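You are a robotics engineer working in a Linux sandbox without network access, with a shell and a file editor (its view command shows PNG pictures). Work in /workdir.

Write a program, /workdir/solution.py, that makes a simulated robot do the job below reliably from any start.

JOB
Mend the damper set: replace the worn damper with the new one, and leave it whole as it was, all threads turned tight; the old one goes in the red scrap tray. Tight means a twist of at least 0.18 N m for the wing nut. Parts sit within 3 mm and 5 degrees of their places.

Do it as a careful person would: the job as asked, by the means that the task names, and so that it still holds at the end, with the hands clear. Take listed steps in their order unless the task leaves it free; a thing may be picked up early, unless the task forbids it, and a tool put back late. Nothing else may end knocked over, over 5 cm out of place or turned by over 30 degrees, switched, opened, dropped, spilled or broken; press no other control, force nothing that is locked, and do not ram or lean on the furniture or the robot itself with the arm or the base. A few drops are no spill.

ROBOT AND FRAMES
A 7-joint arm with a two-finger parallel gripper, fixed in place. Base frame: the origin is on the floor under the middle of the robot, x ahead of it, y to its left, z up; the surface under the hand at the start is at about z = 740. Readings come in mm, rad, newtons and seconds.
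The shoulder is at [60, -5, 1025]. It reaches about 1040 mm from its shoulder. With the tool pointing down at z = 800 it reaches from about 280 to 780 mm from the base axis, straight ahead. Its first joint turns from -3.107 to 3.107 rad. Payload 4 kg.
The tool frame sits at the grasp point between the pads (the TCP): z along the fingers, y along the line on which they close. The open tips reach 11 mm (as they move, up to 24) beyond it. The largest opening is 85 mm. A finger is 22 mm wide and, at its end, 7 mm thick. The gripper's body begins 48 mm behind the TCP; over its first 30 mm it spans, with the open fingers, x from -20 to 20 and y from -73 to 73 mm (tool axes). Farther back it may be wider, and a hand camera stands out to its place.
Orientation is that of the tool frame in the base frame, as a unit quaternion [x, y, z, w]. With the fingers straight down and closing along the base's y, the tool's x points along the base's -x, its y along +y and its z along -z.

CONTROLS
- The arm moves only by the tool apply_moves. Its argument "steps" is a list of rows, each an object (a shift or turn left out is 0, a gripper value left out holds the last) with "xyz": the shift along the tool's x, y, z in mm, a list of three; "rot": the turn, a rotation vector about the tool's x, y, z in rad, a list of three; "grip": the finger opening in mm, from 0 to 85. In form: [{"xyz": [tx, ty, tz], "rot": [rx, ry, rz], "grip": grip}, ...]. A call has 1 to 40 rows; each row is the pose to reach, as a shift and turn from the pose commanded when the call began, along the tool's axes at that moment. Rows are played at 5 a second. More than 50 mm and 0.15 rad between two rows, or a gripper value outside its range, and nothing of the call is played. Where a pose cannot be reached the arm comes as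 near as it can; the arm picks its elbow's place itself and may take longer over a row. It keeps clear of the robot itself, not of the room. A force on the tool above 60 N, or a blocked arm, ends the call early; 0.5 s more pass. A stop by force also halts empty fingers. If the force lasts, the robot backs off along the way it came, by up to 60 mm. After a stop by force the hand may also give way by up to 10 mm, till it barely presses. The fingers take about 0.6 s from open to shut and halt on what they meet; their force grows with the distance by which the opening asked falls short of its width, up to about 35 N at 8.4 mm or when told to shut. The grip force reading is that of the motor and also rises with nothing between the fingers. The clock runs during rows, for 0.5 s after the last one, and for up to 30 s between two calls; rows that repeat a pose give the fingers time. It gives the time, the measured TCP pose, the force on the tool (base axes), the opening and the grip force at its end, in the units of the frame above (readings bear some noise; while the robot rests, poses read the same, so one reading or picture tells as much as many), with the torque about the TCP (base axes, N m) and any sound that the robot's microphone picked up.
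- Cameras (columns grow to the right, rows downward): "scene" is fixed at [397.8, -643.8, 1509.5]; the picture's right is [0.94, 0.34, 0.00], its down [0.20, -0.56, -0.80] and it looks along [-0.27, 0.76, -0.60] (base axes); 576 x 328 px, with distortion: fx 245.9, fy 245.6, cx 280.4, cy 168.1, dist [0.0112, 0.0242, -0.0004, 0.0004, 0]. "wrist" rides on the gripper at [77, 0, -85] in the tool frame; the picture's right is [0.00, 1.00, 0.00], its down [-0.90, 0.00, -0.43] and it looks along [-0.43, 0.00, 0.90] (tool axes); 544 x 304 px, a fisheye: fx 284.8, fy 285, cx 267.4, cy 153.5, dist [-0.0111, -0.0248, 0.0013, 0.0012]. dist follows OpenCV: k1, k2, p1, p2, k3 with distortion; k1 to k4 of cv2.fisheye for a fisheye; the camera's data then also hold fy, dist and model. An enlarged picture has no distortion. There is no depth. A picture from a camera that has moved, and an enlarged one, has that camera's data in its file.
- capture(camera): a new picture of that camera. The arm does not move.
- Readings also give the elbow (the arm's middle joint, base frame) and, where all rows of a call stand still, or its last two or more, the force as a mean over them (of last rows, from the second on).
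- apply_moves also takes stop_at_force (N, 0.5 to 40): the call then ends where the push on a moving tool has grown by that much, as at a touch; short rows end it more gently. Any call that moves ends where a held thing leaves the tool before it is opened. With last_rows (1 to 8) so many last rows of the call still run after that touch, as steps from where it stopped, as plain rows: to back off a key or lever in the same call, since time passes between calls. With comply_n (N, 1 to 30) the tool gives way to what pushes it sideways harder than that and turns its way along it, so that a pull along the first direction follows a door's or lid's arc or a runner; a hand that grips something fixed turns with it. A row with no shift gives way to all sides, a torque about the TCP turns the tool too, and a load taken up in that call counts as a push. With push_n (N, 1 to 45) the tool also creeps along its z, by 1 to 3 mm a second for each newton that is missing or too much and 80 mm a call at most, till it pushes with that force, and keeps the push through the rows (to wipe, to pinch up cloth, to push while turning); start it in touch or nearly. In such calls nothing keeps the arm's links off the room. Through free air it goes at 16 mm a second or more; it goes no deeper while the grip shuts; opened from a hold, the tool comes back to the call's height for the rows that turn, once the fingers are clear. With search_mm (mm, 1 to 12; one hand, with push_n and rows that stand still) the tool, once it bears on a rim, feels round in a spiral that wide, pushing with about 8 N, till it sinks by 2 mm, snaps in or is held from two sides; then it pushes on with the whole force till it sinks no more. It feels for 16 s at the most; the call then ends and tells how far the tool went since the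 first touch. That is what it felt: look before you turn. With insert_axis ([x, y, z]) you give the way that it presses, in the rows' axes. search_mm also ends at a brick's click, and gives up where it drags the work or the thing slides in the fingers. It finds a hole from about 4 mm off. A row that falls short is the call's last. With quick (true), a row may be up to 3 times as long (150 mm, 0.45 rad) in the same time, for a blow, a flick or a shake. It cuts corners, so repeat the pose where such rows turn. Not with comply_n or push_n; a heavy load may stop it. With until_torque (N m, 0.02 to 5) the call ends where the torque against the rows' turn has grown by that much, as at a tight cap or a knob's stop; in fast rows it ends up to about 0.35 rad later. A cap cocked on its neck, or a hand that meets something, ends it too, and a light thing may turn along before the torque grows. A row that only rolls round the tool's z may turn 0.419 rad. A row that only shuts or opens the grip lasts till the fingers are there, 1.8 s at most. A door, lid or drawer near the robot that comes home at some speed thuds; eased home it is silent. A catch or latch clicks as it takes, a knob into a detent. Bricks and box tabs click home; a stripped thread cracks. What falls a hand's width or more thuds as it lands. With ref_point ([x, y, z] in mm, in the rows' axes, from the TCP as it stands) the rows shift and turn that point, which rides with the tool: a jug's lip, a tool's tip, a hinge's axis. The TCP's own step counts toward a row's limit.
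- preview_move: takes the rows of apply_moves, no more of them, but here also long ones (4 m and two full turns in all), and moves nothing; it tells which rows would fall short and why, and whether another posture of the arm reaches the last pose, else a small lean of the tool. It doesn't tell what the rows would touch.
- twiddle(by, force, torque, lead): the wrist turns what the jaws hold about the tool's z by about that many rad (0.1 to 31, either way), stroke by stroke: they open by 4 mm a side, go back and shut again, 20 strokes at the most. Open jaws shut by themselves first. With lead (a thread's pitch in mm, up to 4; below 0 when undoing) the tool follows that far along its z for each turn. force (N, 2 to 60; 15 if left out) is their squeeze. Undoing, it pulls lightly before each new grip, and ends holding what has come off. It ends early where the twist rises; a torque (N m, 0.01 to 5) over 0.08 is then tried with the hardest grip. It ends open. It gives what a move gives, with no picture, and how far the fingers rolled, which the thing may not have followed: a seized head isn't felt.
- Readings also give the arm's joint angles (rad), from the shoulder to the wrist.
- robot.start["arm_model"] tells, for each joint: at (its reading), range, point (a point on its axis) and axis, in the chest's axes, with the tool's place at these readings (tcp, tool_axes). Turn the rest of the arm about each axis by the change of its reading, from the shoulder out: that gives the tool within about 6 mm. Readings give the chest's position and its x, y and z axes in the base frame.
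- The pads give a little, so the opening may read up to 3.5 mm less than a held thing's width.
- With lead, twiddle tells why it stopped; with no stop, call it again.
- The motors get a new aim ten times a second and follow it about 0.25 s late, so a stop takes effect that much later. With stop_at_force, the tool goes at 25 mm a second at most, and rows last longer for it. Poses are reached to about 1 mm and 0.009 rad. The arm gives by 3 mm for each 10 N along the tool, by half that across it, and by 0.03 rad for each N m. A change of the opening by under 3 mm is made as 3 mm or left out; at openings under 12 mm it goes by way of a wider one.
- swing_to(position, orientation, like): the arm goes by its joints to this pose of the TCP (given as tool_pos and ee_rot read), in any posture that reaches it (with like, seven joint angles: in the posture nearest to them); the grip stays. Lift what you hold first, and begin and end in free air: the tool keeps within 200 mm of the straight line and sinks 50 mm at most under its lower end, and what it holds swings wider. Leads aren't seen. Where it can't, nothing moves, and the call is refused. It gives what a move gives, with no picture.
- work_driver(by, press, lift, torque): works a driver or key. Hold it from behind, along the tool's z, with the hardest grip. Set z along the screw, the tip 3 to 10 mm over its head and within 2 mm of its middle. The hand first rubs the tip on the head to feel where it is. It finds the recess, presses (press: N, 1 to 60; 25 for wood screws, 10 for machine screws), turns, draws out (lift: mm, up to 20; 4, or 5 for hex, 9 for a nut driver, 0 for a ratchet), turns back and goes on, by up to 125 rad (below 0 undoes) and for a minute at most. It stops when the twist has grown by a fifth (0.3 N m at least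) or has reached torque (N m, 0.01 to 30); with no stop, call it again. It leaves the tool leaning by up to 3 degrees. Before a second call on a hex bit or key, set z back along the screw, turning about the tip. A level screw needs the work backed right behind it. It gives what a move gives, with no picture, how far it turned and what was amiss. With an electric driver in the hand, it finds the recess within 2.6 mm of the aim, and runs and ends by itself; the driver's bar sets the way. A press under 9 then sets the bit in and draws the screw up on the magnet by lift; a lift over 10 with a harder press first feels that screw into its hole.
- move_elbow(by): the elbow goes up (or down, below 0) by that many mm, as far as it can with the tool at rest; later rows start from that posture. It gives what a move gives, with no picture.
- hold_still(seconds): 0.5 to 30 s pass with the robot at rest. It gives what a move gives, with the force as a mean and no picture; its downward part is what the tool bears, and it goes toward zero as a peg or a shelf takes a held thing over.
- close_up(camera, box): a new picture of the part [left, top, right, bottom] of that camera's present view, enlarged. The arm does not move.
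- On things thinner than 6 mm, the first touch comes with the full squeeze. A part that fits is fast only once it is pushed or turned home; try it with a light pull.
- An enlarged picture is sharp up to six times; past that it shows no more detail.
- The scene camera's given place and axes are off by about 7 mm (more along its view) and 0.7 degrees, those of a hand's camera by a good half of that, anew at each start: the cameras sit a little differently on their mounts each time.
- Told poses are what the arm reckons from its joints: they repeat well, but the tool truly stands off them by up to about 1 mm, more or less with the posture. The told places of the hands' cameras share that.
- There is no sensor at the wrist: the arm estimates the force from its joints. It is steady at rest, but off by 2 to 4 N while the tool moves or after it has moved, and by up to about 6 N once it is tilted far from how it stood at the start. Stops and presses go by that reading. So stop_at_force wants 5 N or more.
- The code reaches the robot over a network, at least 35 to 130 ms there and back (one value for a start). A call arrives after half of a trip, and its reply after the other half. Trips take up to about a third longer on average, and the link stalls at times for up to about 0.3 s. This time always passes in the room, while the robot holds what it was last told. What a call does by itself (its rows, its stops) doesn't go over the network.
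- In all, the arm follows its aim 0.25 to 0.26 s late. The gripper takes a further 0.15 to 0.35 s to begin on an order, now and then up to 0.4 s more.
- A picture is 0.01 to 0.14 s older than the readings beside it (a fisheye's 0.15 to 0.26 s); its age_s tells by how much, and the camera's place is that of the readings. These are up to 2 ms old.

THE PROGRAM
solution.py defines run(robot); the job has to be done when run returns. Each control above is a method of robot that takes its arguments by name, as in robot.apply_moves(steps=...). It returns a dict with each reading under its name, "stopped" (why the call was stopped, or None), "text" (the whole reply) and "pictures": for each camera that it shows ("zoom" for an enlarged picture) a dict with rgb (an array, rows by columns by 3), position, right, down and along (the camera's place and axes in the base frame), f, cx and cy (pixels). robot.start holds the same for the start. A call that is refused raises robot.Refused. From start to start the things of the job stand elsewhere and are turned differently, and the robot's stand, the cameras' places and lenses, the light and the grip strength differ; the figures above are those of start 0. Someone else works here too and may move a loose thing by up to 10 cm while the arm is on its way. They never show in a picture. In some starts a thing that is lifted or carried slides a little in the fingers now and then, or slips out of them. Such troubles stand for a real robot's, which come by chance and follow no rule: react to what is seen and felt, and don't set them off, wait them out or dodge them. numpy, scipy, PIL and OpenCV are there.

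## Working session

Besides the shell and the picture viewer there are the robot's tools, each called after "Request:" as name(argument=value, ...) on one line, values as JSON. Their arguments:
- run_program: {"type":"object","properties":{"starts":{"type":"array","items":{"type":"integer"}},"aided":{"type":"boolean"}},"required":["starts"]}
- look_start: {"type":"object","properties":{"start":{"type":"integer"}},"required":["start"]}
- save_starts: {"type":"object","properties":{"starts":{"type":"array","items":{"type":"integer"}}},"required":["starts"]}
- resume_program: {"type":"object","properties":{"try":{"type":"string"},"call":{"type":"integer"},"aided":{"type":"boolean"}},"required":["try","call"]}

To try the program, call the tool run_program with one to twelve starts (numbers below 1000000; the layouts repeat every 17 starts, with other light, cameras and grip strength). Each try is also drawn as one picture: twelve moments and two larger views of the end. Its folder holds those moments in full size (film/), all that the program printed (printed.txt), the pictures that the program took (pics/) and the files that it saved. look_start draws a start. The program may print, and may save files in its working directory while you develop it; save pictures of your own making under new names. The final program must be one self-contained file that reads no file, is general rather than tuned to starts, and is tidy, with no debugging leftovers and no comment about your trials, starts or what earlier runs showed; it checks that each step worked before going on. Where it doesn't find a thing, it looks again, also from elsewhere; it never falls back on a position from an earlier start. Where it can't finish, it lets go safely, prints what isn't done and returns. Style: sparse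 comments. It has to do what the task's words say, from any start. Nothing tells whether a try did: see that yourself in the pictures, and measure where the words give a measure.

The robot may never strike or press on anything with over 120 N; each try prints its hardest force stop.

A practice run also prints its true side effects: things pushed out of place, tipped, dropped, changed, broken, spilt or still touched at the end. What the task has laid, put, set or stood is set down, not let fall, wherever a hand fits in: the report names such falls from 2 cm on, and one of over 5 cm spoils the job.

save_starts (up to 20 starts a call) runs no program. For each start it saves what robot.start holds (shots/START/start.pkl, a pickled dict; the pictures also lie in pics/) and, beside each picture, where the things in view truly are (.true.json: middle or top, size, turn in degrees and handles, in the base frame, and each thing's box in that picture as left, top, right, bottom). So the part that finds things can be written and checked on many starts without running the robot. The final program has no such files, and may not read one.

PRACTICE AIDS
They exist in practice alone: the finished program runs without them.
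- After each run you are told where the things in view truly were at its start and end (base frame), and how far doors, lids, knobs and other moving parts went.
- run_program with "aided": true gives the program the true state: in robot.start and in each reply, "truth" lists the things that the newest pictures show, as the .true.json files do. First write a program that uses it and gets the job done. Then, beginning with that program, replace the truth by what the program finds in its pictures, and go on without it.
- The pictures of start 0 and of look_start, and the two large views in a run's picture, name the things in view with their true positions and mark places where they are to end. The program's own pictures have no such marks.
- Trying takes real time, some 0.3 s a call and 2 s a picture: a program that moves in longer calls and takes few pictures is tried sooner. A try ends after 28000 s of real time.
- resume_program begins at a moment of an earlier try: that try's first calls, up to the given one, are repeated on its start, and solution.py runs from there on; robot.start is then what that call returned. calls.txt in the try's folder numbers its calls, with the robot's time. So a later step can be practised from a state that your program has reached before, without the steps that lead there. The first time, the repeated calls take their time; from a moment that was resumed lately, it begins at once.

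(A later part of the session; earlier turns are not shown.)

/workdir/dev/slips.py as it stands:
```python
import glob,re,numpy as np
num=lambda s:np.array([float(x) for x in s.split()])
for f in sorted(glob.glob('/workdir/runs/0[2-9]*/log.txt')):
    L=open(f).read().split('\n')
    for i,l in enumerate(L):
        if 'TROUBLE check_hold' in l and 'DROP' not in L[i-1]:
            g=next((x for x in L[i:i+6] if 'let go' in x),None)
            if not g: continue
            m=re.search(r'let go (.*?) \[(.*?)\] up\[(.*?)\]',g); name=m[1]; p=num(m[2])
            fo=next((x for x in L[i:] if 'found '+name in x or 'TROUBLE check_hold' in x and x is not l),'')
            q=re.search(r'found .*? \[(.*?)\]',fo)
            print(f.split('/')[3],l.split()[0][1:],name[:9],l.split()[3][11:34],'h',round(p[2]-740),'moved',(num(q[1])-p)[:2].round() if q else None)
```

```bash
cd /workdir && sed -i 's/; name=m\[1\]; p=num(m\[2\])/\n            if not m: continue\n            name=m[1]; p=num(m[2])/' dev/slips.py && python3 dev/slips.py; grep -c SWING runs/03[0-3]*/log.txt runs/048*/log.txt | cut -d: -f2 | tr '\n' ' '; echo; grep -h SWING runs/03[0-3]*/log.txt runs/048*/log.txt | awk '{print $4}' | sort | uniq -c
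```

```text
030_start17 394 wing nut play<line<go h 52 moved [-1. -1.]
030_start17 984 new dampe play<go<lay h 36 moved [10.  7.]
031_start27 553 rail play<go<lay h 149 moved [-73.  -4.]
031_start27 1010 wing nut play<line<go h 141 moved [-2.  1.]
033_start18 528 new dampe play<line<go h 118 moved [-0.  1.]
033_start18 707 rail play<line<go h 119 moved [-15.  -4.]
033_start25 530 new dampe play<line<go h 178 moved [ -3. -33.]
033_start25 603 new dampe play<go<insert h 198 moved [-43.  29.]
033_start29 95 new dampe play<line<go h 50 moved [-1.  1.]
033_start29 665 wing nut play<line<go h 85 moved [ 1. -1.]
037_start35 300 wing nut play<line<rise h 138 moved [-41.  86.]
037_start35 667 new dampe play<line<go h 197 moved [1. 3.]
037_start37 515 worn damp play<line<go h 37 moved [-1. -5.]
037_start38 655 new dampe play<line<go h 192 moved [-14.   6.]
046_start20 1151 wing nut play<line<go h 103 moved [ 4. 28.]
046_start20 1702 wing nut play<go<lay h 105 moved [ 43. -55.]
046_start20 1783 wing nut play<line<go h 183 moved [  5. -75.]
048_start41 142 new dampe play<go<lay h 108 moved [161.  17.]
048_start41 588 rail play<line<rise h 31 moved [-1.  0.]
048_start41 657 rail play<go<rail_back h 148 moved [-196.  -25.]
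048_start41 964 rail play<line<go h 114 moved [-2. 15.]
048_start41 1610 rail play<line<go h 115 moved [ 15. -42.]
048_start45 561 rail play<line<rise h 31 moved [0. 3.]
048_start47 130 new dampe play<go<lay h 102 moved [19. -1.]
049_start41 1069 rail play<line<go h 123 moved [ 3. 13.]
050_start41 939 rail play<go<run h 151 moved None
051_start43 766 rail play<line<rise h 30 moved [-1.  1.]
052_start46 698 rail play<line<swing h 213 moved None
7 1 3 1 1 5 1 1 0 1 1 1 1 1 1 1 1 1 1 2 2 0 1 2 1 2 1 
      1 go<lay<put_down
     15 go<reach_for<take
     25 go<view<view
```

```bash
cd /workdir; wc -l src/*.py; cat src/a_head.py src/f_arm.py
```

```text
  105 src/a_head.py
  115 src/b_shape.py
  202 src/c_vision.py
  147 src/d_models.py
  202 src/e_find.py
  265 src/f_arm.py
  172 src/g_parts.py
  241 src/h_bench.py
  267 src/i_hands.py
  305 src/j_job.py
 2021 total
"""Replaces the worn damper of the damper set.

Lengths are in mm, angles in rad. A pose is a pair (position, rotation matrix).
"""
from contextlib import suppress
from copy import copy
from functools import cached_property, lru_cache, partial

import cv2
import numpy as np
from scipy import ndimage
from scipy.optimize import least_squares
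from scipy.spatial import KDTree
from scipy.spatial.transform import Rotation

PI = np.pi
EX, EY, EZ = np.eye(3)
TABLE = 740.0


class Trouble(Exception):
    """A step that cannot be finished."""


def vec(*v):
    return np.array(v, float)


def norm(v):
    return np.linalg.norm(v, axis=-1)


def unit(v):
    return v / np.maximum(norm(v), 1e-9)[..., None]


def turn(w):
    return cv2.Rodrigues(np.asarray(w, float))[0]


def rotvec(R):
    return Rotation.from_matrix(R).as_rotvec()


def wrap(a, period=2 * PI):
    return (a + period / 2) % period - period / 2


def ramp(x, lo, hi):
    return np.clip((x - lo) / (hi - lo), 0, 1)


def heading(v):
    return float(np.arctan2(v[1], v[0]))


def put(pose, points):
    return points @ pose[1].T + pose[0]


def chain(a, b):
    return put(a, b[0]), a[1] @ b[1]


def inverse(pose):
    return -pose[0] @ pose[1], pose[1].T


def nudge(pose, x):
    return pose[0] + x[:3], turn(x[3:6]) @ pose[1]


def raised(pose, dz):
    return pose[0] + dz * EZ, pose[1]


def level(x, y, yaw=0.0, height=0.0):
    return vec(x, y, TABLE + height), turn(yaw * EZ)


def swivel(pose, point, w):
    """The pose turned by w, in its own axes, about one of its points."""
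    return chain(pose, (point - turn(w) @ point, turn(w)))


def stepwise(start, goal, step, angle):
    (p, R), w = start, rotvec(goal[1] @ start[1].T)
    n = int(max(norm(goal[0] - p) / step, norm(w) / angle)) + 1
    return [(p + (goal[0] - p) * k / n, turn(w * k / n) @ R) for k in range(1, n + 1)]


def cheapest(options):
    """The (cost, choice) that costs least; the choice is None where all are out of the question."""
    return min([(np.inf, None), *options], key=lambda option: option[0])


def lattice(*axes):
    return np.stack(np.meshgrid(*axes, indexing="ij"), -1).reshape(-1, len(axes)).astype(float)


def pointing(yaw, tilt=0.0):
    """Tool axes with the camera on the side `yaw`; a tilt swings the fingers that way and lifts the camera."""
    return turn(yaw * EZ) @ turn(-tilt * EY) @ np.diag([1.0, -1.0, -1.0])


# ---------------------------------------------------------------- the arm

TALL = 105.0  # the height over the table at which the hand travels


class Kinematics:
    """The arm as two links with a ball wrist and the elbow up."""

    def __init__(self, start):
        model = start["arm_model"]
        chest = vec(*start["chest position"]), np.array(start["chest axes"], float).T
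        points = put(chest, np.array(model["point"]))
        self.shoulder = vec(*points[0][:2], points[1][2])
        self.upper, self.fore = norm(points[3] - points[1]), norm(points[5] - points[3])
        self.hand = norm(put(chest, vec(*model["tcp"])) - points[5])
        self.reach = self.upper + self.fore - 4.5
        self.limits = np.array(model["range"])[:, 1]
        self.axes = list(zip(points, np.array(model["axis"]) @ chest[1].T, model["at"]))
        self.tool = chain(chest, (vec(*model["tcp"]), np.array(model["tool_axes"], float).T))

    def forward(self, joints):
        pose = self.tool
        for (point, axis, at), q in zip(self.axes[::-1], joints[::-1]):
            R = turn(axis * (q - at))
            pose = chain((point - R @ point, R), pose)
        return pose

    def wrist(self, pose):
        return pose[0] - self.hand * pose[1][:, 2]

    def stretch(self, pose):
        return norm(self.wrist(pose) - self.shoulder)

    def bearing(self, pose):
        return heading(pose[0] - self.shoulder)

    def twist(self, pose):
        """The hand's turn from where its camera faces away from the shoulder."""
        return wrap(heading(pose[1][:, 1]) + PI / 2 - self.bearing(pose))

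    def posture(self, pose):
        way, a, b = self.wrist(pose) - self.shoulder, self.upper, self.fore
        d = np.clip(norm(way), a - b + 1, a + b - 1)
        lean = np.arctan2(norm(way[:2]), way[2]) - np.arccos((a * a + d * d - b * b) / (2 * a * d))
        bend = np.arccos((d * d - a * a - b * b) / (2 * a * b))
        M = (turn(heading(way) * EZ) @ turn((lean + bend) * EY)).T @ pose[1]
        return vec(heading(way), lean, 0, bend, -heading(M[:, 2]), np.arccos(M[2, 2]), heading(M[2]))

    def ease(self, pose):
        """The least margin, about in rad, to a joint's end or a singular posture; below 0 the pose will not do."""
        q, slack = self.posture(pose), self.reach - self.stretch(pose)
        return min((self.limits - 0.08 - abs(q)).min(), q[1] - 0.1, q[5] - 0.2, 2.3 - abs(q[4]), slack / 100)


class Arm:
    def __init__(self, robot):
        self.robot = robot
        self.model = Kinematics(robot.start)
        self.mount, self.table = np.zeros(7), None
        self.held, self.load = None, np.zeros((0, 3))
        self.hills, self.barred = [], []
        self.read(robot.start)
        self.aim = self.pose

    def read(self, reply):
        self.pose = vec(*reply["tool_pos"]), Rotation.from_quat(reply["ee_rot"]).as_matrix()
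        self.joints = vec(*reply["joint angles"])
        self.opening = reply["opening"]
        self.force, self.torque = vec(*reply["ft_force"]), vec(*reply["wrist_torque"])
        self.stopped = reply["stopped"]

    @property
    def lag(self):
        """How much higher the tool stands than it was told to."""
        return self.pose[0][2] - self.aim[0][2]

    def check_hold(self):
        if self.held and (self.opening < self.held - 4.5 or "left the" in (self.stopped or "")):
            self.held, self.load = None, self.load[:0]
            raise Trouble("a part slipped out of the fingers")

    def play(self, poses, **options):
        """Goes through the poses. Returns False where a force, a torque or the arm's reach ended the way."""
        for first in range(0, len(poses), 40):
            back, part = inverse(self.aim), poses[first:first + 40]
            rows = [chain(back, pose) for pose in part]
            self.read(self.robot.apply_moves(steps=[{"xyz": p.tolist(), "rot": rotvec(R).tolist()} for p, R in rows],
                                             **options))
            short = norm(self.pose[0] - part[-1][0]) > 8 or norm(rotvec(self.pose[1] @ part[-1][1].T)) > 0.06
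            self.aim = self.pose if self.stopped or short else part[-1]
            self.check_hold()
            if self.stopped or short:
                return False
        return True

    def line(self, goal, step=20.0, **options):
        return self.play(stepwise(self.aim, goal, step, 0.12), **options)

    def rise(self, by, step=15.0, **options):
        return self.line(self.lifted(self.aim, self.aim[0][2] + by) if by > 0 else raised(self.aim, by), step, **options)

    def lower(self, goal, step=2.0):
        """Goes down to the goal or to a touch, and returns how much of the way is left."""
        for _ in range(4):
            if self.line(goal, step, stop_at_force=6) and self.lag < 1.5:
                return 0.0
            touch = self.aim = self.pose
            if touch[0][2] - goal[0][2] < 2:
                break
            self.rise(-2, 1.0)
            if self.lag > 1.2:
                self.line(touch)
                break
        return self.pose[0][2] - goal[0][2]

    def spin(self, angle, rise=0.0, step=0.4, **options):
        """Rolls the hand about its own axis; a positive angle is counter-clockwise from above."""
        n = min(int(abs(angle) / step) + 1, 40)
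        rows = [{"xyz": [0, 0, -rise * k / n], "rot": [0, 0, -angle * k / n]} for k in range(1, n + 1)]
        start, goal = self.aim, chain(self.aim, (-rise * EZ, turn(-angle * EZ)))
        self.read(self.robot.apply_moves(steps=rows, **options))
        turned = angle / 2 + wrap(heading(self.pose[1][:, 0]) - heading(start[1][:, 0]) - angle / 2)
        whole = not self.stopped and abs(turned - angle) < 0.1
        self.aim = goal if whole else chain(start, (-rise * turned / angle * EZ, turn(-turned * EZ)))
        self.check_hold()
        return angle if whole else turned

    def arc(self, start, goal):
        """Poses on a way round the shoulder that keeps the last joint within its range."""
        model = self.model
        ends = []
        for p, R in (start, goal):
            bearing, twist = model.bearing((p, R)), model.twist((p, R))
            lean = rotvec(turn(-(bearing + twist) * EZ) @ R @ pointing(0).T)
            ends.append(np.r_[bearing, twist, norm((p - model.shoulder)[:2]), p[2], lean])
        change = ends[1] - ends[0]
        length = norm(vec(change[0] * max(ends[0][2], ends[1][2]), change[2], change[3]))
        n = int(max(length / (25 if self.held else 35), (abs(change[0] + change[1]) + norm(change[4:])) / 0.135)) + 1
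        poses = []
        for k in range(1, n):
            bearing, twist, radius, z, *lean = ends[0] + change * k / n
            p = vec(*model.shoulder[:2], z) + radius * vec(np.cos(bearing), np.sin(bearing), 0)
            poses.append((p, turn((bearing + twist) * EZ) @ turn(lean) @ pointing(0)))
        return [start] + poses + [goal]

    def shortfall(self, pose, floor):
        """How far the hand and its load lie under the height that is safe for travel."""
        points = put(pose, np.vstack([hand_points(round(self.opening)), self.load]))
        safe = np.interp(norm((points - pose[0])[:, :2]), [65, 100], [floor, max(floor, TALL)])
        for frame, half, height in self.hills:
            over = (abs(put(inverse(frame), points)[:, :2]) < half).all(1)
            safe[over] = np.maximum(safe[over], height)
        return (TABLE + safe - points[:, 2]).max()

    def lifted(self, pose, z):
        """The pose raised to z, and drawn in as far as the arm's reach and its wrist demand."""
        model, (p, R) = self.model, raised(pose, max(z - pose[0][2], 0))
        inward = unit((model.shoulder - model.wrist(pose)) * [1, 1, 0])
        for drawn in range(0, 300, 2):
            pose = p + drawn * inward, R
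            if model.stretch(pose) < model.reach and model.posture(pose)[5] < model.limits[5] - 0.08:
                break
        return pose

    def go(self, goal, floor=TALL):
        """Moves through free air: straight up, across at a safe height, and straight down."""
        way = self.arc(self.aim, goal)
        lacks = [self.shortfall(pose, floor) for pose in way]
        height = max((pose[0][2] + lack for pose, lack in zip(way, lacks) if lack > 0), default=0)
        way = [self.lifted(pose, height) for pose in way]
        if way[0][0][2] > self.aim[0][2] + 1 and not self.line(way[0]):
            raise Trouble("the way up is barred")
        self.raise_elbow()
        smooth = self.joints[5] > 0.1 and all(self.model.ease(pose) > -0.08 for pose in way[3:-1])
        if not (smooth and self.play([pose for a, b in zip(way, way[1:]) for pose in stepwise(a, b, 45, 0.145)])):
            if smooth and self.stopped:
                raise Trouble("the hand met something on its way")
            self.swing(goal)
        self.raise_elbow()
        if self.joints[5] < 0:
            self.swing(goal)
        for _ in range(3):
            if norm(self.aim[0] - goal[0]) < 0.1 or self.line(goal):
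                return self.settle(goal, 1.2, 1)
            if self.stopped:
                break
            self.raise_elbow()
        self.barred.append(goal)
        raise Trouble("the way down is barred")

    def swing(self, goal):
        """Goes by the joints, in short hops, to a pose well over the goal."""
        for floor in (200, 260, 320):
            start, end = (self.lifted(pose, pose[0][2] + self.shortfall(pose, floor)) for pose in (self.aim, goal))
            self.line(start)
            target = self.model.posture(end)
            hops = np.linspace(self.joints, target, int(abs(target - self.joints).max() / 0.7) + 2)[1:]
            if all(self.shortfall(self.model.forward(joints), 170) < 0 for joints in hops[:-1]):
                break
        for joints in hops:
            p, R = self.model.forward(joints)
            with suppress(self.robot.Refused):  # the next hop may do instead
                self.read(self.robot.swing_to(position=p.tolist(), like=joints.tolist(),
                                              orientation=Rotation.from_matrix(R).as_quat().tolist()))
                self.aim = self.pose
                self.check_hold()
                if norm(self.pose[0] - p) > 10:
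                    raise Trouble("the hand met something on its way")
        if norm(self.pose[0] - p) > 10 or norm(rotvec(self.pose[1] @ R.T)) > 0.1:
            raise Trouble("the arm finds no way")
        self.line(end)

    def settle(self, goal, tolerance=0.3, tries=4):
        """Works off what the arm's friction leaves of the way to the goal."""
        for _ in range(tries):
            if max(norm(self.pose[0] - goal[0]), 100 * norm(rotvec(self.pose[1] @ goal[1].T))) < tolerance:
                break
            self.aim = self.pose
            self.line(goal)
        self.aim = goal

    def raise_elbow(self):
        if abs(self.joints[2]) > 0.55:
            with suppress(self.robot.Refused):
                self.read(self.robot.move_elbow(by=300))
                self.check_hold()

    def grip(self, opening):
        self.held, self.load = None, self.load[:0]
        self.read(self.robot.apply_moves(steps=[{"grip": float(opening)}]))
        return self.opening

    def rest(self):
        self.read(self.robot.hold_still(seconds=0.5))
        self.check_hold()

    def snap(self, points=None):
        """A picture from the hand: whole, or enlarged round the given points."""
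        self.rest()
        if points is None:
            picture = self.lens = self.robot.capture(camera="wrist")["pictures"]["wrist"]
        else:
            whole = Shot(self.lens, self.pose[0], self.opening, self.mount, self.table)
            whole.tool = self.pose
            uv = np.clip(whole.project(points), 0, whole.size - 1)
            half = np.clip(np.ptp(uv, axis=0).max() / 2, 45, 150)
            middle = np.clip((uv.min(0) + uv.max(0)) / 2, half, whole.size - half)
            box = [int(v) for v in np.r_[middle - half, middle + half]]
            picture = self.robot.close_up(camera="wrist", box=box)["pictures"]["zoom"]
        return Shot(picture, self.pose[0], self.opening, self.mount, self.table)

    def view(self, target, distance, yaw, tilt=0.0):
        """Points the hand camera at the target from about that side, as the arm's reach allows."""
        across = unit(np.cross(target - self.model.shoulder, EZ))
        for swerve in (0, 0.5, -0.5, 1, -1, 2, -2):
            for lean in (0, 0.2, -0.2, 0.4, -0.4):
                R = turn(lean * across) @ pointing(yaw + swerve, tilt)
                pose = target - R @ (CAMERA_PLACE + distance * CAMERA_AXES[:, 2]), R
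                while self.shortfall(pose, 70) > 0:
                    pose = chain(pose, (-10 * CAMERA_AXES[:, 2], np.eye(3)))
                if self.model.ease(pose) > 0.1:
                    return self.go(pose, 70)
        raise Trouble("a place cannot be looked at")
```

```bash
cd /workdir; cat src/h_bench.py src/i_hands.py
```

```text
# ---------------------------------------------------------------- the bench

RASH = 50.0  # the burden of a pose in which the hand may well meet something
PLAN = np.arange(-600, 300, 5), np.arange(-650, 600, 5)


class Bench:
    """Knows where the set and the loose parts are, and where there is room."""

    def __init__(self, robot):
        self.arm = Arm(robot)
        self.slots, self.rail_on = tuple(range(len(SLOTS))), True
        self.nuts, self.rail, self.new, self.worn = [Nut(), Nut()], Rail(), NewDamper(), Damper()
        self.parts = *self.nuts, self.rail, self.new, self.worn
        self.holding, self.tray = None, None
        self.reserved, self.trodden = np.zeros((0, 3)), KDTree(np.zeros((1, 2)))

    @property
    def model(self):
        return set_shape(self.slots, self.rail_on), self.frame

    @property
    def bulk(self):
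        return bulk_shape(self.rail_on, tuple(nut.pose is None for nut in self.nuts)), self.frame

    def others(self, part):
        """The other loose parts whose places are known."""
        return [(other.shape, other.pose) for other in self.parts
                if other.pose and not other.astray and other not in (part, self.holding)]

    def note(self, part, pose):
        """Keeps where a part lies, and every place where one has lain."""
        part.first, part.pose, part.astray = part.first or pose, pose, False
        self.trodden = KDTree(np.vstack([self.trodden.data, put(pose, part.shape.body[:200])[:, :2]]))

    def set_frame(self, frame):
        """The bench's frame is the set's, with x turned away from the robot."""
        self.frame = frame
        away = (frame[0] - self.arm.model.shoulder) @ frame[1][:, 0] > 0
        self.ahead = heading(frame[1][:, 0]) + (0 if away else PI)
        self.bench = level(*frame[0][:2], self.ahead)
        behind = put(self.bench, 500 * EX), self.bench[1]  # where the leaflet stands
        self.arm.hills = [(frame, (125, 155), 148), (behind, (300, 290), 290)]

    def view(self, target, distance, side=0.0, tilt=0.42):
        """Points the camera at the target, with empty fingers opened out of its sight."""
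        arm = self.arm
        if not self.holding and arm.opening < 80:
            arm.rise(max(arm.shortfall(arm.aim, 70), 0))
            arm.grip(85)
        arm.view(target, distance, self.ahead + side, tilt)

    def look_round(self, point, half, distance, more=()):
        """Enlarged pictures of a place from its two sides, and from more if asked."""
        facing = heading(self.arm.pose[1][:, 0]) - self.ahead
        first, last = sorted((PI / 2, -PI / 2), key=lambda side: abs(wrap(side - facing)))
        shots = []
        for side in (first, *more, last):
            self.view(point, distance, side, 0.05)
            shots.append(self.arm.snap(square(point, half)))
        return shots

    def search(self, look, least, last, first=()):
        """Yields likely places of a thing on the table: round its last pose, then all over the bench."""
        places = [(last[0], 130), (last[0], 250)] if last else []
        spots = (*first, (-20, -210), (-230, -200), (-230, 50), (-20, 230), (-230, 280), (-230, -450), (130, 0))
        for place, half in places + [(put(self.bench, vec(x, y, 0)), 200) for x, y in dict.fromkeys(spots)]:
            place = vec(*place[:2], TABLE)
            for tilt in (0.42, 0.8):  # glare may spoil one view
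                self.view(place, 130 + half, 0, tilt)
                shot = self.arm.snap(square(place, half) if half < 140 else None)
                yield from (pose for score, pose in scan(shot, look, place, 1.3 * half, 3)
                            if score > least - 0.1 * (tilt > 0.5) and put(inverse(self.bench), pose[0])[0] < 145)

    def hints(self, shot):
        _, tray = scan(shot, TRAY_LOOK, np.zeros(2), 900)[0]
        places = [(score + 0.2 * (150 < norm(pose[0] - tray[0]) < 420), pose)
                  for score, pose in scan(shot, SET_LOOK, np.zeros(2), 800, 3) if norm(pose[0][:2]) > 400]
        return [pose for score, pose in sorted(places, key=lambda place: -place[0]) if score > 0.55]

    def first_shots(self):
        arm, pictures = self.arm, self.arm.robot.start["pictures"]
        wrist = arm.snap()
        arm.table, spot = wrist.table, arm.pose[0]
        yield Shot(pictures["scene"])
        yield wrist
        for twist in (0, 1.2, -1.2, 2.2, -2.2):
            arm.go((vec(*spot[:2], TABLE + 380), pointing(heading(spot) + twist, 0.8 if twist else 0.5)))
            yield arm.snap()

    def find_set(self):
        for shot in self.first_shots():
            for hint in self.hints(shot):
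                if self.spot_set(hint):
                    return
        raise Trouble("the damper set is nowhere to be seen")

    def spot_set(self, hint):
        self.set_frame(hint)
        self.view(put(self.bench, -30 * EX), 440)
        whole = self.arm.snap()
        self.arm.table = whole.table = whole.table_colour()
        _, place = scan(whole, SET_LOOK, hint[0], 200)[0]
        guess = level(*place[0][:2], heading(place[1][:, 0]))
        shots = [self.arm.snap(square(guess[0] + 40 * EZ, 160))]
        spread = vec(15, 15, 4, 0.01, 0.01, 0.1)
        guess, _ = fit(shots, set_shape((), self.rail_on, False), guess, spread, (16, 12, 8, 5, 3))
        frame, score = max((fit(shots, self.model[0], (guess[0], turn(flip * EZ) @ guess[1]), spread / 3, (3, 2, 1.5, 1))
                            for flip in (0, PI)), key=lambda result: result[1])
        if score > 0.35:
            self.set_frame(level(*frame[0][:2], heading(frame[1][:, 0])))
        return score > 0.35

    def calibrate(self):
        """Measures the set and the hand camera's mount together, from all sides."""
        shots = []
        for pose in ((270, 0, 0.1), (240, -PI / 2, 0.7), (260, -PI / 2, -0.15), (240, PI / 2, -0.1), (240, PI / 2, 0.6)):
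            self.view(put(self.frame, 70 * EZ), *pose)
            shots.append(self.arm.snap(put(self.frame, lattice([-105, 105], [-130, 130], [70]))))
        frame, spread = self.frame, (8, 8, 0.6, 0.002, 0.002, 0.03)
        for _ in range(2):
            frame = level(*frame[0][:2], heading(frame[1][:, 0]))
            frame = place_camera(shots, set_shape(self.slots, self.rail_on, False), frame, spread)
            frame, score = fit(shots, self.model[0], frame, spread, (3, 2, 1.5, 1, 0.7, 0.5), calibrate=True)
        if score < 0.45:
            raise Trouble("the set cannot be measured")
        self.set_frame(frame)
        return shots

    def find_tray(self):
        for place in self.search(TRAY_LOOK, 0.6, None, [(-20, 230)]):
            self.view(place[0], 330)
            shot = self.arm.snap()
            score, pose = scan(shot, TRAY_LOOK, place[0], 40)[0]
            if score > 0.7:
                self.tray = level(*pose[0][:2], heading(pose[1][:, 0]))
                return shot
        raise Trouble("the scrap tray is nowhere to be seen")

    def survey(self):
        """Pictures of the whole bench, always from the same places."""
        shots = []
        for x, y, z, *pose in ((0, 60, 40, 290, PI / 2, 0.3), (0, 0, 40, 290, 0, 0.1), (0, -60, 40, 290, -PI / 2, 0.3),
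                               (-20, -190, 0, 330), (-190, -380, 0, 440), (-190, -60, 0, 440), (-190, 250, 0, 440),
                               (-20, 190, 0, 330)):
            self.view(put(self.bench, vec(x, y, z)), *pose)
            shots.append(self.arm.snap())
        return shots

    def draw_plan(self, shots):
        """Maps where the table is bare, and where its front edge runs."""
        local = lattice(*PLAN, [0])
        free = bare(shots, put(self.bench, local))
        self.plan = np.pad(free.reshape(len(PLAN[0]), -1), 1)
        self.front = np.percentile(local[free & (local[:, 0] < 0) & (abs(local[:, 1]) < 200), 0], 3)

    def bare_on_plan(self, points):
        cells = (put(inverse(self.bench), points)[:, :2] - [PLAN[0][0], PLAN[1][0]]) / 5 + 1.5
        return self.plan[tuple(np.int32(cells.clip(0, np.array(self.plan.shape) - 1)).T)]

    def clear(self, shots, points):
        """Which points have nothing unknown under them, by these shots or, where they do not show it, by the plan."""
        feet, planned = points * [1, 1, 0] + TABLE * EZ, self.bare_on_plan(points)
        shaded = planned | (self.bulk[0].gap(put(inverse(self.frame), feet)) < 28)
        seen = np.any([shot.sees(feet, 6) for shot in shots], 0)
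        return bare(shots, points, shaded) | planned & ~seen | (self.trodden.query(points[:, :2])[0] < 8)

    def burden(self, part, pose, opening, shots=()):
        """0 for an easy pose, more where the arm is cramped or things may be near, infinite where there is no room."""
        ease, wrist = self.arm.model.ease(pose), put(inverse(self.bench), self.arm.model.wrist(pose))
        local = hand_points(round(opening))
        points, margin = put(pose, local), 0.8 + 0.045 * (tip_reach(opening) - local[:, 2])
        height = points[:, 2] - TABLE
        if ease < 0.03 or (height < margin - 1).any() or abs(wrist[1] + 100) > 570 or wrist[0] > 160:
            return np.inf
        if any(norm((p - pose[0]) * [1, 1, 0.4]) < 15 and norm(rotvec(R @ pose[1].T)) < 0.3 for p, R in self.arm.barred):
            return np.inf
        if (self.bulk[0].gap(put(inverse(self.frame), points)) < margin).any():
            return np.inf
        trays = [(TRAY, self.tray)] * bool(self.tray)
        graze = max(((margin + 6 * (shape is not TRAY) - shape.gap(put(inverse(frame), points))).max()
                     for shape, frame in self.others(part) + trays), default=0)
        if graze > 5.5:
            return np.inf
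        unknown = (height < 110) & (put(inverse(self.bench), points)[:, 0] > self.front)
        for shape, frame in [self.bulk] + trays:
            unknown &= shape.gap(put(inverse(frame), points) * [1, 1, 0] + EZ) > 8
        unknown[unknown] = ~self.clear(shots, points[unknown])
        rash = graze > 0 or (height[unknown] < 58).any()
        return RASH * rash + max(graze, 0) + unknown.sum() / 30 + 3 * max(0.35 - ease, 0)

    def next_burden(self, part, stage, spot):
        """The burden of taking a part again that has come to lie like this."""
        axes, grasp = stage
        return min(self.burden(part, raised(grasp(resting(part.shape, spot[1] @ axes, spot[0])), 2), part.opening), 3)

    def spot_burden(self, part, spot):
        stages = part.stages[:1] if part.upright else part.stages
        burdens = [np.array([self.next_burden(part, stage, way) for way in part.ways_round(spot)]) for stage in stages]
        return sum((row + 0.15 * np.roll(row, len(row) // 2)).min() + 0.3 * row.mean() for row in burdens)

    def free_spot(self, part):
        """The pose of a bare place in front of the set, at an easy reach. A part needs more room to be turned over."""
        xs, ys = np.arange(-430, -40, 10), np.arange(-600, 510, 10)
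        local = lattice(xs, ys, [0])
        cells = put(self.bench, local)
        radius = norm((cells - self.arm.model.shoulder)[:, :2])
        awkward = norm(local - part.near) / 4 + abs(radius - radius.clip(420, 590)) + 1e3 * (abs(local[:, 1] + 90) > 420)
        awkward += 3 * (self.front + 140 - local[:, 0]).clip(0)  # what falls near the edge ends on the floor
        awkward += sum(20 * (60 - norm(cells - place)).clip(0) for place in part.shunned)
        clearance, courses = (part.clearance, (0,)) if part.upright else (90, part.courses)
        taken = np.vstack([self.reserved] + [put(pose, shape.body[:100]) for shape, pose in self.others(part)])
        untaken = norm(cells[:, None, :2] - taken[:, :2]).min(1, initial=99) > 10
        for _ in range(4):
            free = np.uint8(self.bare_on_plan(cells) & untaken).reshape(len(xs), -1)
            room, options = 10 * cv2.distanceTransform(np.pad(free, 1), cv2.DIST_L2, 5)[1:-1, 1:-1], []
            for R in (turn(course * EZ) for course in courses):
                along = np.outer(np.linspace(-0.05, 0.05, 13) * part.length, R[:2, 1])
                ends, middle = (np.min([ndimage.shift(room, k * step, order=0) for step in along], 0).ravel() for k in (1, 0.4))
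                cost = awkward + 5 * (part.clearance - ends).clip(0) + 5 * (clearance - middle).clip(0, clearance - part.clearance)
                shortlist = [i for i in np.argsort(cost) if not (local[i] % 30).any() and ends[i] > 15][:30 // len(courses)]
                spots = [(cost[i], (cells[i], R @ self.bench[1])) for i in shortlist]
                options += [(price + 200 * self.spot_burden(part, spot), spot) for price, spot in spots]
            _, spot = cheapest(options)
            if spot and self.looks_bare(part, spot):
                return spot
            self.draw_plan(self.survey())
            untaken &= not spot or norm(cells - spot[0]) > 20
        raise Trouble(f"there is no free place for the {part.name}")

    def looks_bare(self, part, spot):
        """Whether nothing but the part itself shows round a spot."""
        self.view(spot[0], 330)
        shot, half = self.arm.snap(), 40 + part.length / 2
        patch = put(spot, lattice(np.arange(-40, 41, 8), np.arange(-half, half + 1, 8), [0]))
        patch = patch[self.bare_on_plan(patch) | (put(inverse(self.bench), patch)[:, 0] > self.front)]
        back = inverse(chain(self.arm.pose, part.grip) if part.grip else part.pose)
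        patch = patch[~part.shape.hides(put(back, shot.eye), put(back, patch), 3 if part.grip else 12) & shot.sees(patch)]
        return bare([shot], patch, self.bare_on_plan(patch)).sum() >= 0.97 * len(patch)


# ---------------------------------------------------------------- taking and laying down

class Handling(Bench):
    """Finds the loose parts, picks them up, turns them over and lays them down."""

    def inspect(self, part, pose, more=()):
        radius = part.shape.radius
        return self.look_round(put(pose, part.shape.middle), 25 + 0.9 * radius, 165 + radius, more)

    def glance(self, part):
        shots = self.inspect(part, part.pose)
        pose, score = best_fit(shots, part.shape, [part.pose], (3, 3, 1, 0.02, 0.02, 0.1), 5, [self.model])
        return (pose, shots) if score > 0.55 else None

    def spy_felts(self, part):
        """Finds the new damper on the table by its white felts."""
        for place in self.search(FELT_LOOK, 0.52, part.pose):
            shots = self.look_round(place[0], 62, 230)
            score, felts, shot = max(((*scan(shot, FELT_LOOK, place[0], 25)[0], shot) for shot in shots), key=lambda seen: seen[0])
            if score > 0.35:
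                pose, score = best_fit(shots, DAMPER, damper_guesses(shot, felts), (4, 4, 3, 0.15, 0.15, 0.15), 5, [self.bulk])
                if score > 0.45:
                    self.view(felts[0], 260)
                    return pose, shots + [self.arm.snap()]
        return None

    def locate(self, part):
        """Finds a part that may lie anywhere and any way up, by what has changed since the bench was first seen."""
        gone = [(other.shape, other.first) for other in self.parts if other.first]
        shots, last = self.survey(), put(part.pose or self.frame, part.shape.middle)
        views = [(new, changes(old, new, gone, self.others(part))) for old, new in zip(self.before, shots)]
        blocker = set_shape(self.slots, self.rail_on, False), self.frame
        sense = partial(presence, views, blocker)
        with suppress(Trouble):
            self.find_tray()
        for centre in (*lumps(part.shape, sense, self.bench, last), last):
            guesses, merit = likely_poses(part.shape, sense, centre)
            if merit > 0.3:
                close = self.inspect(part, guesses[0], [0])
                pose, score = any_fit(close, part.shape, part.rested(guesses[0]) + guesses[1:], [blocker, *self.others(part)])
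                if score > 0.53:
                    return pose, close + shots
        return None

    def find(self, part):
        """Looks for a part where it was left and all over the bench. Returns pictures of its surroundings."""
        ways = [self.spy_felts if part is self.new else self.glance, self.locate]
        for way in ways[::-1] if part.astray else ways:
            found = way(part)
            if found:
                self.note(part, part.orient(*found))
                return found[1]
        raise Trouble(f"the {part.name} is nowhere to be seen")

    def reach_for(self, part, grasp, opening):
        """Takes a last look at the part from just over it, then brings the open fingers round it."""
        arm = self.arm
        arm.grip(opening)
        arm.go(arm.lifted(grasp, grasp[0][2] + 25))
        shot = arm.snap(put(part.pose, part.shape.corners))
        others = [(set_shape(self.slots, False), self.frame)] if part.shape is DAMPER else []
        pose, score = fit([shot], part.shape, part.pose, (2, 2, 0.3, 0.01, 0.01, 0.06), (4, 2.5, 1.5, 1, 0.6), others)
        if score < 0.35:
            raise Trouble(f"the {part.name} is not where it was")
        shift = turn(rotvec(pose[1] @ part.pose[1].T) * EZ)
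        grasp = (grasp[0] - part.pose[0]) @ shift.T + vec(*pose[0][:2], part.pose[0][2]), shift @ grasp[1]
        part.pose = pose
        arm.line((vec(*grasp[0][:2], arm.aim[0][2]), grasp[1]))
        if arm.lower(grasp, 4.0) > 2:
            arm.barred.append(grasp)
            raise Trouble(f"the fingers do not get round the {part.name}")
        arm.settle(grasp, 0.4, 2)
        if part.shape is NUT and pose[1][2, 2] < 0.9:  # a low wing is caught only with the fingertips right down
            arm.lower(raised(grasp, -5), 1.0)

    def close_on(self, part, width):
        arm = self.arm
        arm.grip(0)
        arm.rest()
        if not np.clip(width - 3.6, 0.8, part.slimmest) < arm.opening < 1.03 * width + 2:
            arm.barred.append(arm.aim)
            arm.grip(width + PLAY)
            raise Trouble(f"the fingers miss the {part.name}")
        return arm.opening

    def hold(self, part, width):
        self.holding, self.arm.held, part.astray = part, width, False
        self.set_grip(part, chain(inverse(self.arm.pose), part.pose))

    def set_grip(self, part, grip):
        part.grip, self.arm.load = grip, put(grip, part.shape.corners)

    def take(self, part, grasp, width=None):
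        part.astray = True
        self.reach_for(part, grasp, width + PLAY if width else part.opening)
        self.hold(part, self.close_on(part, width or part.width))

    def best_grasp(self, part, askews, shots):
        best = np.inf, None
        for cost, grasp, width in sorted(part.grasps(askews), key=lambda option: option[0]):
            if cost < best[0] and part.lets_in(grasp, width + PLAY):
                best = cheapest([best, (cost + self.burden(part, grasp, width + PLAY, shots), (grasp, width))])
        return best

    def best_shove(self, part, shots):
        """The way for the shut fingers that pushes a part toward more room, as (cost, (start, end))."""
        points, middle, options = put(part.pose, part.shape.points), put(part.pose, part.shape.middle), []
        across, angles = unit(np.cross(middle - self.arm.model.shoulder, EZ)), np.arange(12) * PI / 6
        axes = [(lean, turn(lean * across) @ pointing(yaw)) for lean, yaw in lattice([0, 0.25, -0.25], angles)]

        def tool(tip, R, opening=0):
            return tip - tip_reach(opening) * R[:, 2], R

        for angle, length in lattice(angles, [20, 45]):
            way = turn(angle * EZ)[:, 0]
            cramp = np.mean([min(self.burden(part, tool(middle + length * way, R, part.opening), part.opening, shots), 20)
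                             for _, R in axes])
            for depth in (5, 9, 13) if cramp < 19 else ():
                top = points[points[:, 2] > points[:, 2].max() - depth]
                tip = vec(*top.mean(0)[:2], top[:, 2].min()) + (((top - top.mean(0)) @ way).min() - 15) * way
                for lean, R in axes:
                    ends = tool(tip, R), tool(tip + (length + 8) * way, R)
                    options.append((cramp + max(self.burden(part, end, 0, shots) for end in ends) + abs(lean) + 20 / depth, ends))
        return cheapest(options)

    def shove(self, part, start, end):
        arm, part.astray = self.arm, True
        arm.grip(0)
        arm.go(arm.lifted(start, start[0][2] + 25))
        arm.line(raised(start, 15))
        if arm.lower(start, 3.0) > 3 or not arm.line(end, 3.0, stop_at_force=9):
            arm.barred.append(start)
        arm.rise(30)

    def pick_up(self, part, shots):
        """Takes a part however it lies. In a tight place the grasp may be askew, or the part is first pushed clear."""
        for shoves in range(4):
            cost, way = self.best_grasp(part, lattice([0], part.leans, [0]), shots)
            if cost > RASH - 5:
                cost, way = cheapest([(cost, way), self.best_grasp(part, ASKEW, shots)])
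            misses = sum(norm(p - part.pose[0]) < 50 for p, _ in self.arm.barred)
            push = self.best_shove(part, shots) if cost > RASH - 5 and shoves < 3 else (np.inf, None)
            if push[0] >= cost + 10 * misses:
                break
            self.shove(part, *push[1])
            shots = self.find(part)
        if not way:
            raise Trouble(f"there is no room to take the {part.name}")
        self.take(part, *way)
        self.arm.rise(35)

    def look_in_hand(self, part, shot=None):
        """Measures how the part lies in the fingers, where it may have slid or turned; False if it cannot be seen."""
        arm = self.arm
        shots = [(shot or arm.snap(put(arm.pose, arm.load))).from_tool()]
        grip, score = fit(shots, part.shape, part.grip, (0.6, 0.6, 0.4, 0.015, 0.015, 0.015), (2, 1.2, 0.8, 0.5, 0.5))
        if score < 0.7:
            pivot = vec(0, 0, tip_reach(arm.opening) - 8)
            moves = np.vstack([lattice([-5, 0, 5], [0], [0, 5], [0], [-0.36, -0.18, -0.06, 0, 0.06, 0.18, 0.36], [0]),
                               np.outer([-0.45, -0.3, -0.15, 0.15, 0.3, 0.45], np.eye(6)[5])])
            slides = [chain(swivel((move[:3], np.eye(3)), pivot, move[3:]), part.grip) for move in moves]
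            slid, better = best_fit(shots, part.shape, slides, (4, 1.2, 4, 0.07, 0.15, 0.07), 4)
            if better > score + 0.05:
                grip, score = slid, better
        if score > 0.35:
            self.set_grip(part, grip)
        return score > 0.35

    def way_to_lay(self, part, spot, shots=()):
        """The pose in which to lay the held part: the best way up that there is room for, and easy to take again."""
        arm = self.arm
        for _, axes, hang in part.ways_up(part.grip, arm.held, 8):
            stages, options = [stage for stage in part.stages if stage[0][2] @ axes[2] > 0.78][:1], []
            for place, R in part.ways_round(spot):
                pose = raised(resting(part.shape, R @ axes, place), hang)
                tool = chain(pose, inverse(part.grip))
                cost = self.burden(part, raised(tool, 2), arm.held + PLAY, shots)
                cost += sum(self.next_burden(part, stage, (place, R)) for stage in stages)
                options.append((cost + 0.03 * abs(arm.model.twist(tool) - arm.model.twist(arm.aim)), pose))
            cost, pose = cheapest(options)
            if cost < RASH:
                return pose
        raise Trouble(f"the {part.name} cannot be laid down as it is held")

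    def lay(self, part, spot, shots=()):
        """Sets the held part down on a spot, by touch, and lets go."""
        arm = self.arm
        self.look_in_hand(part)
        pose = self.way_to_lay(part, spot, shots)
        arm.go(raised(chain(pose, inverse(part.grip)), 26), 30 if norm(arm.pose[0] - spot[0]) < 100 else TALL)
        self.look_in_hand(part)
        goal = chain(pose, inverse(part.grip))
        arm.line(raised(goal, 24))
        if arm.lower(raised(goal, -6), 1.5) > 13:
            arm.barred.append(goal)
            raise Trouble(f"something is in the way of the {part.name}")
        arm.rest()
        arm.aim = raised(arm.pose, 0.3)
        self.let_go(part, arm.held + PLAY)
        self.note(part, pose)
        arm.line(chain(arm.aim, (-14 * EZ, np.eye(3))), 5.0)
        arm.rise(20)

    def let_go(self, part, opening):
        """Opens the fingers; where the part then is has yet to be seen."""
        part.pose, part.grip, part.astray, self.holding = chain(self.arm.pose, part.grip), None, True, None
        self.arm.grip(opening)

    def put_down(self, part):
        spot, part.spot = part.spot, None
        spot = spot or self.free_spot(part)
        self.lay(part, spot)
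        part.spot = spot

    def lay_ready(self, part):
        """Turns a part over, a regrasp at a time, till it lies right for its use. Returns the grasp for that."""
        for turns in range(7):
            shots = self.find(part)
            for grasp in part.ready_grasps():
                if self.burden(part, grasp, part.opening, shots) < (0.8 if turns < 3 else 3):
                    return grasp
            if turns == 4:
                part.shunned.append(part.spot[0])
            if not part.spot or norm((part.spot[0] - put(part.pose, part.shape.middle))[:2]) > 50 or turns > 3:
                part.spot = self.free_spot(part)
            self.pick_up(part, shots)
            self.put_down(part)
        raise Trouble(f"the {part.name} does not come to lie right")

    def fetch(self, part):
        self.take(part, self.lay_ready(part))
        part.spot = None
        self.arm.rise(30)

    def park(self, part):
        self.fetch(part)
        self.put_down(part)

    def free_hand(self):
        part = self.holding
        if part and self.arm.held:
            self.put_down(part)
        elif part:
            self.let_go(part, 15)

    def attempt(self, step, *args, tries=7):
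        """Does a step, and begins it again with an empty hand where something went amiss."""
        for _ in range(tries):
            try:
                self.free_hand()
                return step(*args)
            except (Trouble, self.arm.robot.Refused) as trouble:
                last = Trouble(trouble)
        raise last

    def withdraw(self):
        """Sets down whatever is still held, and takes the hand up out of the way."""
        arm = self.arm
        with suppress(Trouble):
            self.attempt(lambda: None, tries=2)
        with suppress(Trouble, arm.robot.Refused):
            if self.holding:
                arm.lower((arm.aim[0] * [1, 1, 0] + TABLE * EZ, arm.aim[1]), 4.0)
                self.let_go(self.holding, arm.opening + PLAY)
            arm.rise(max(arm.shortfall(arm.aim, 200), 0))
```

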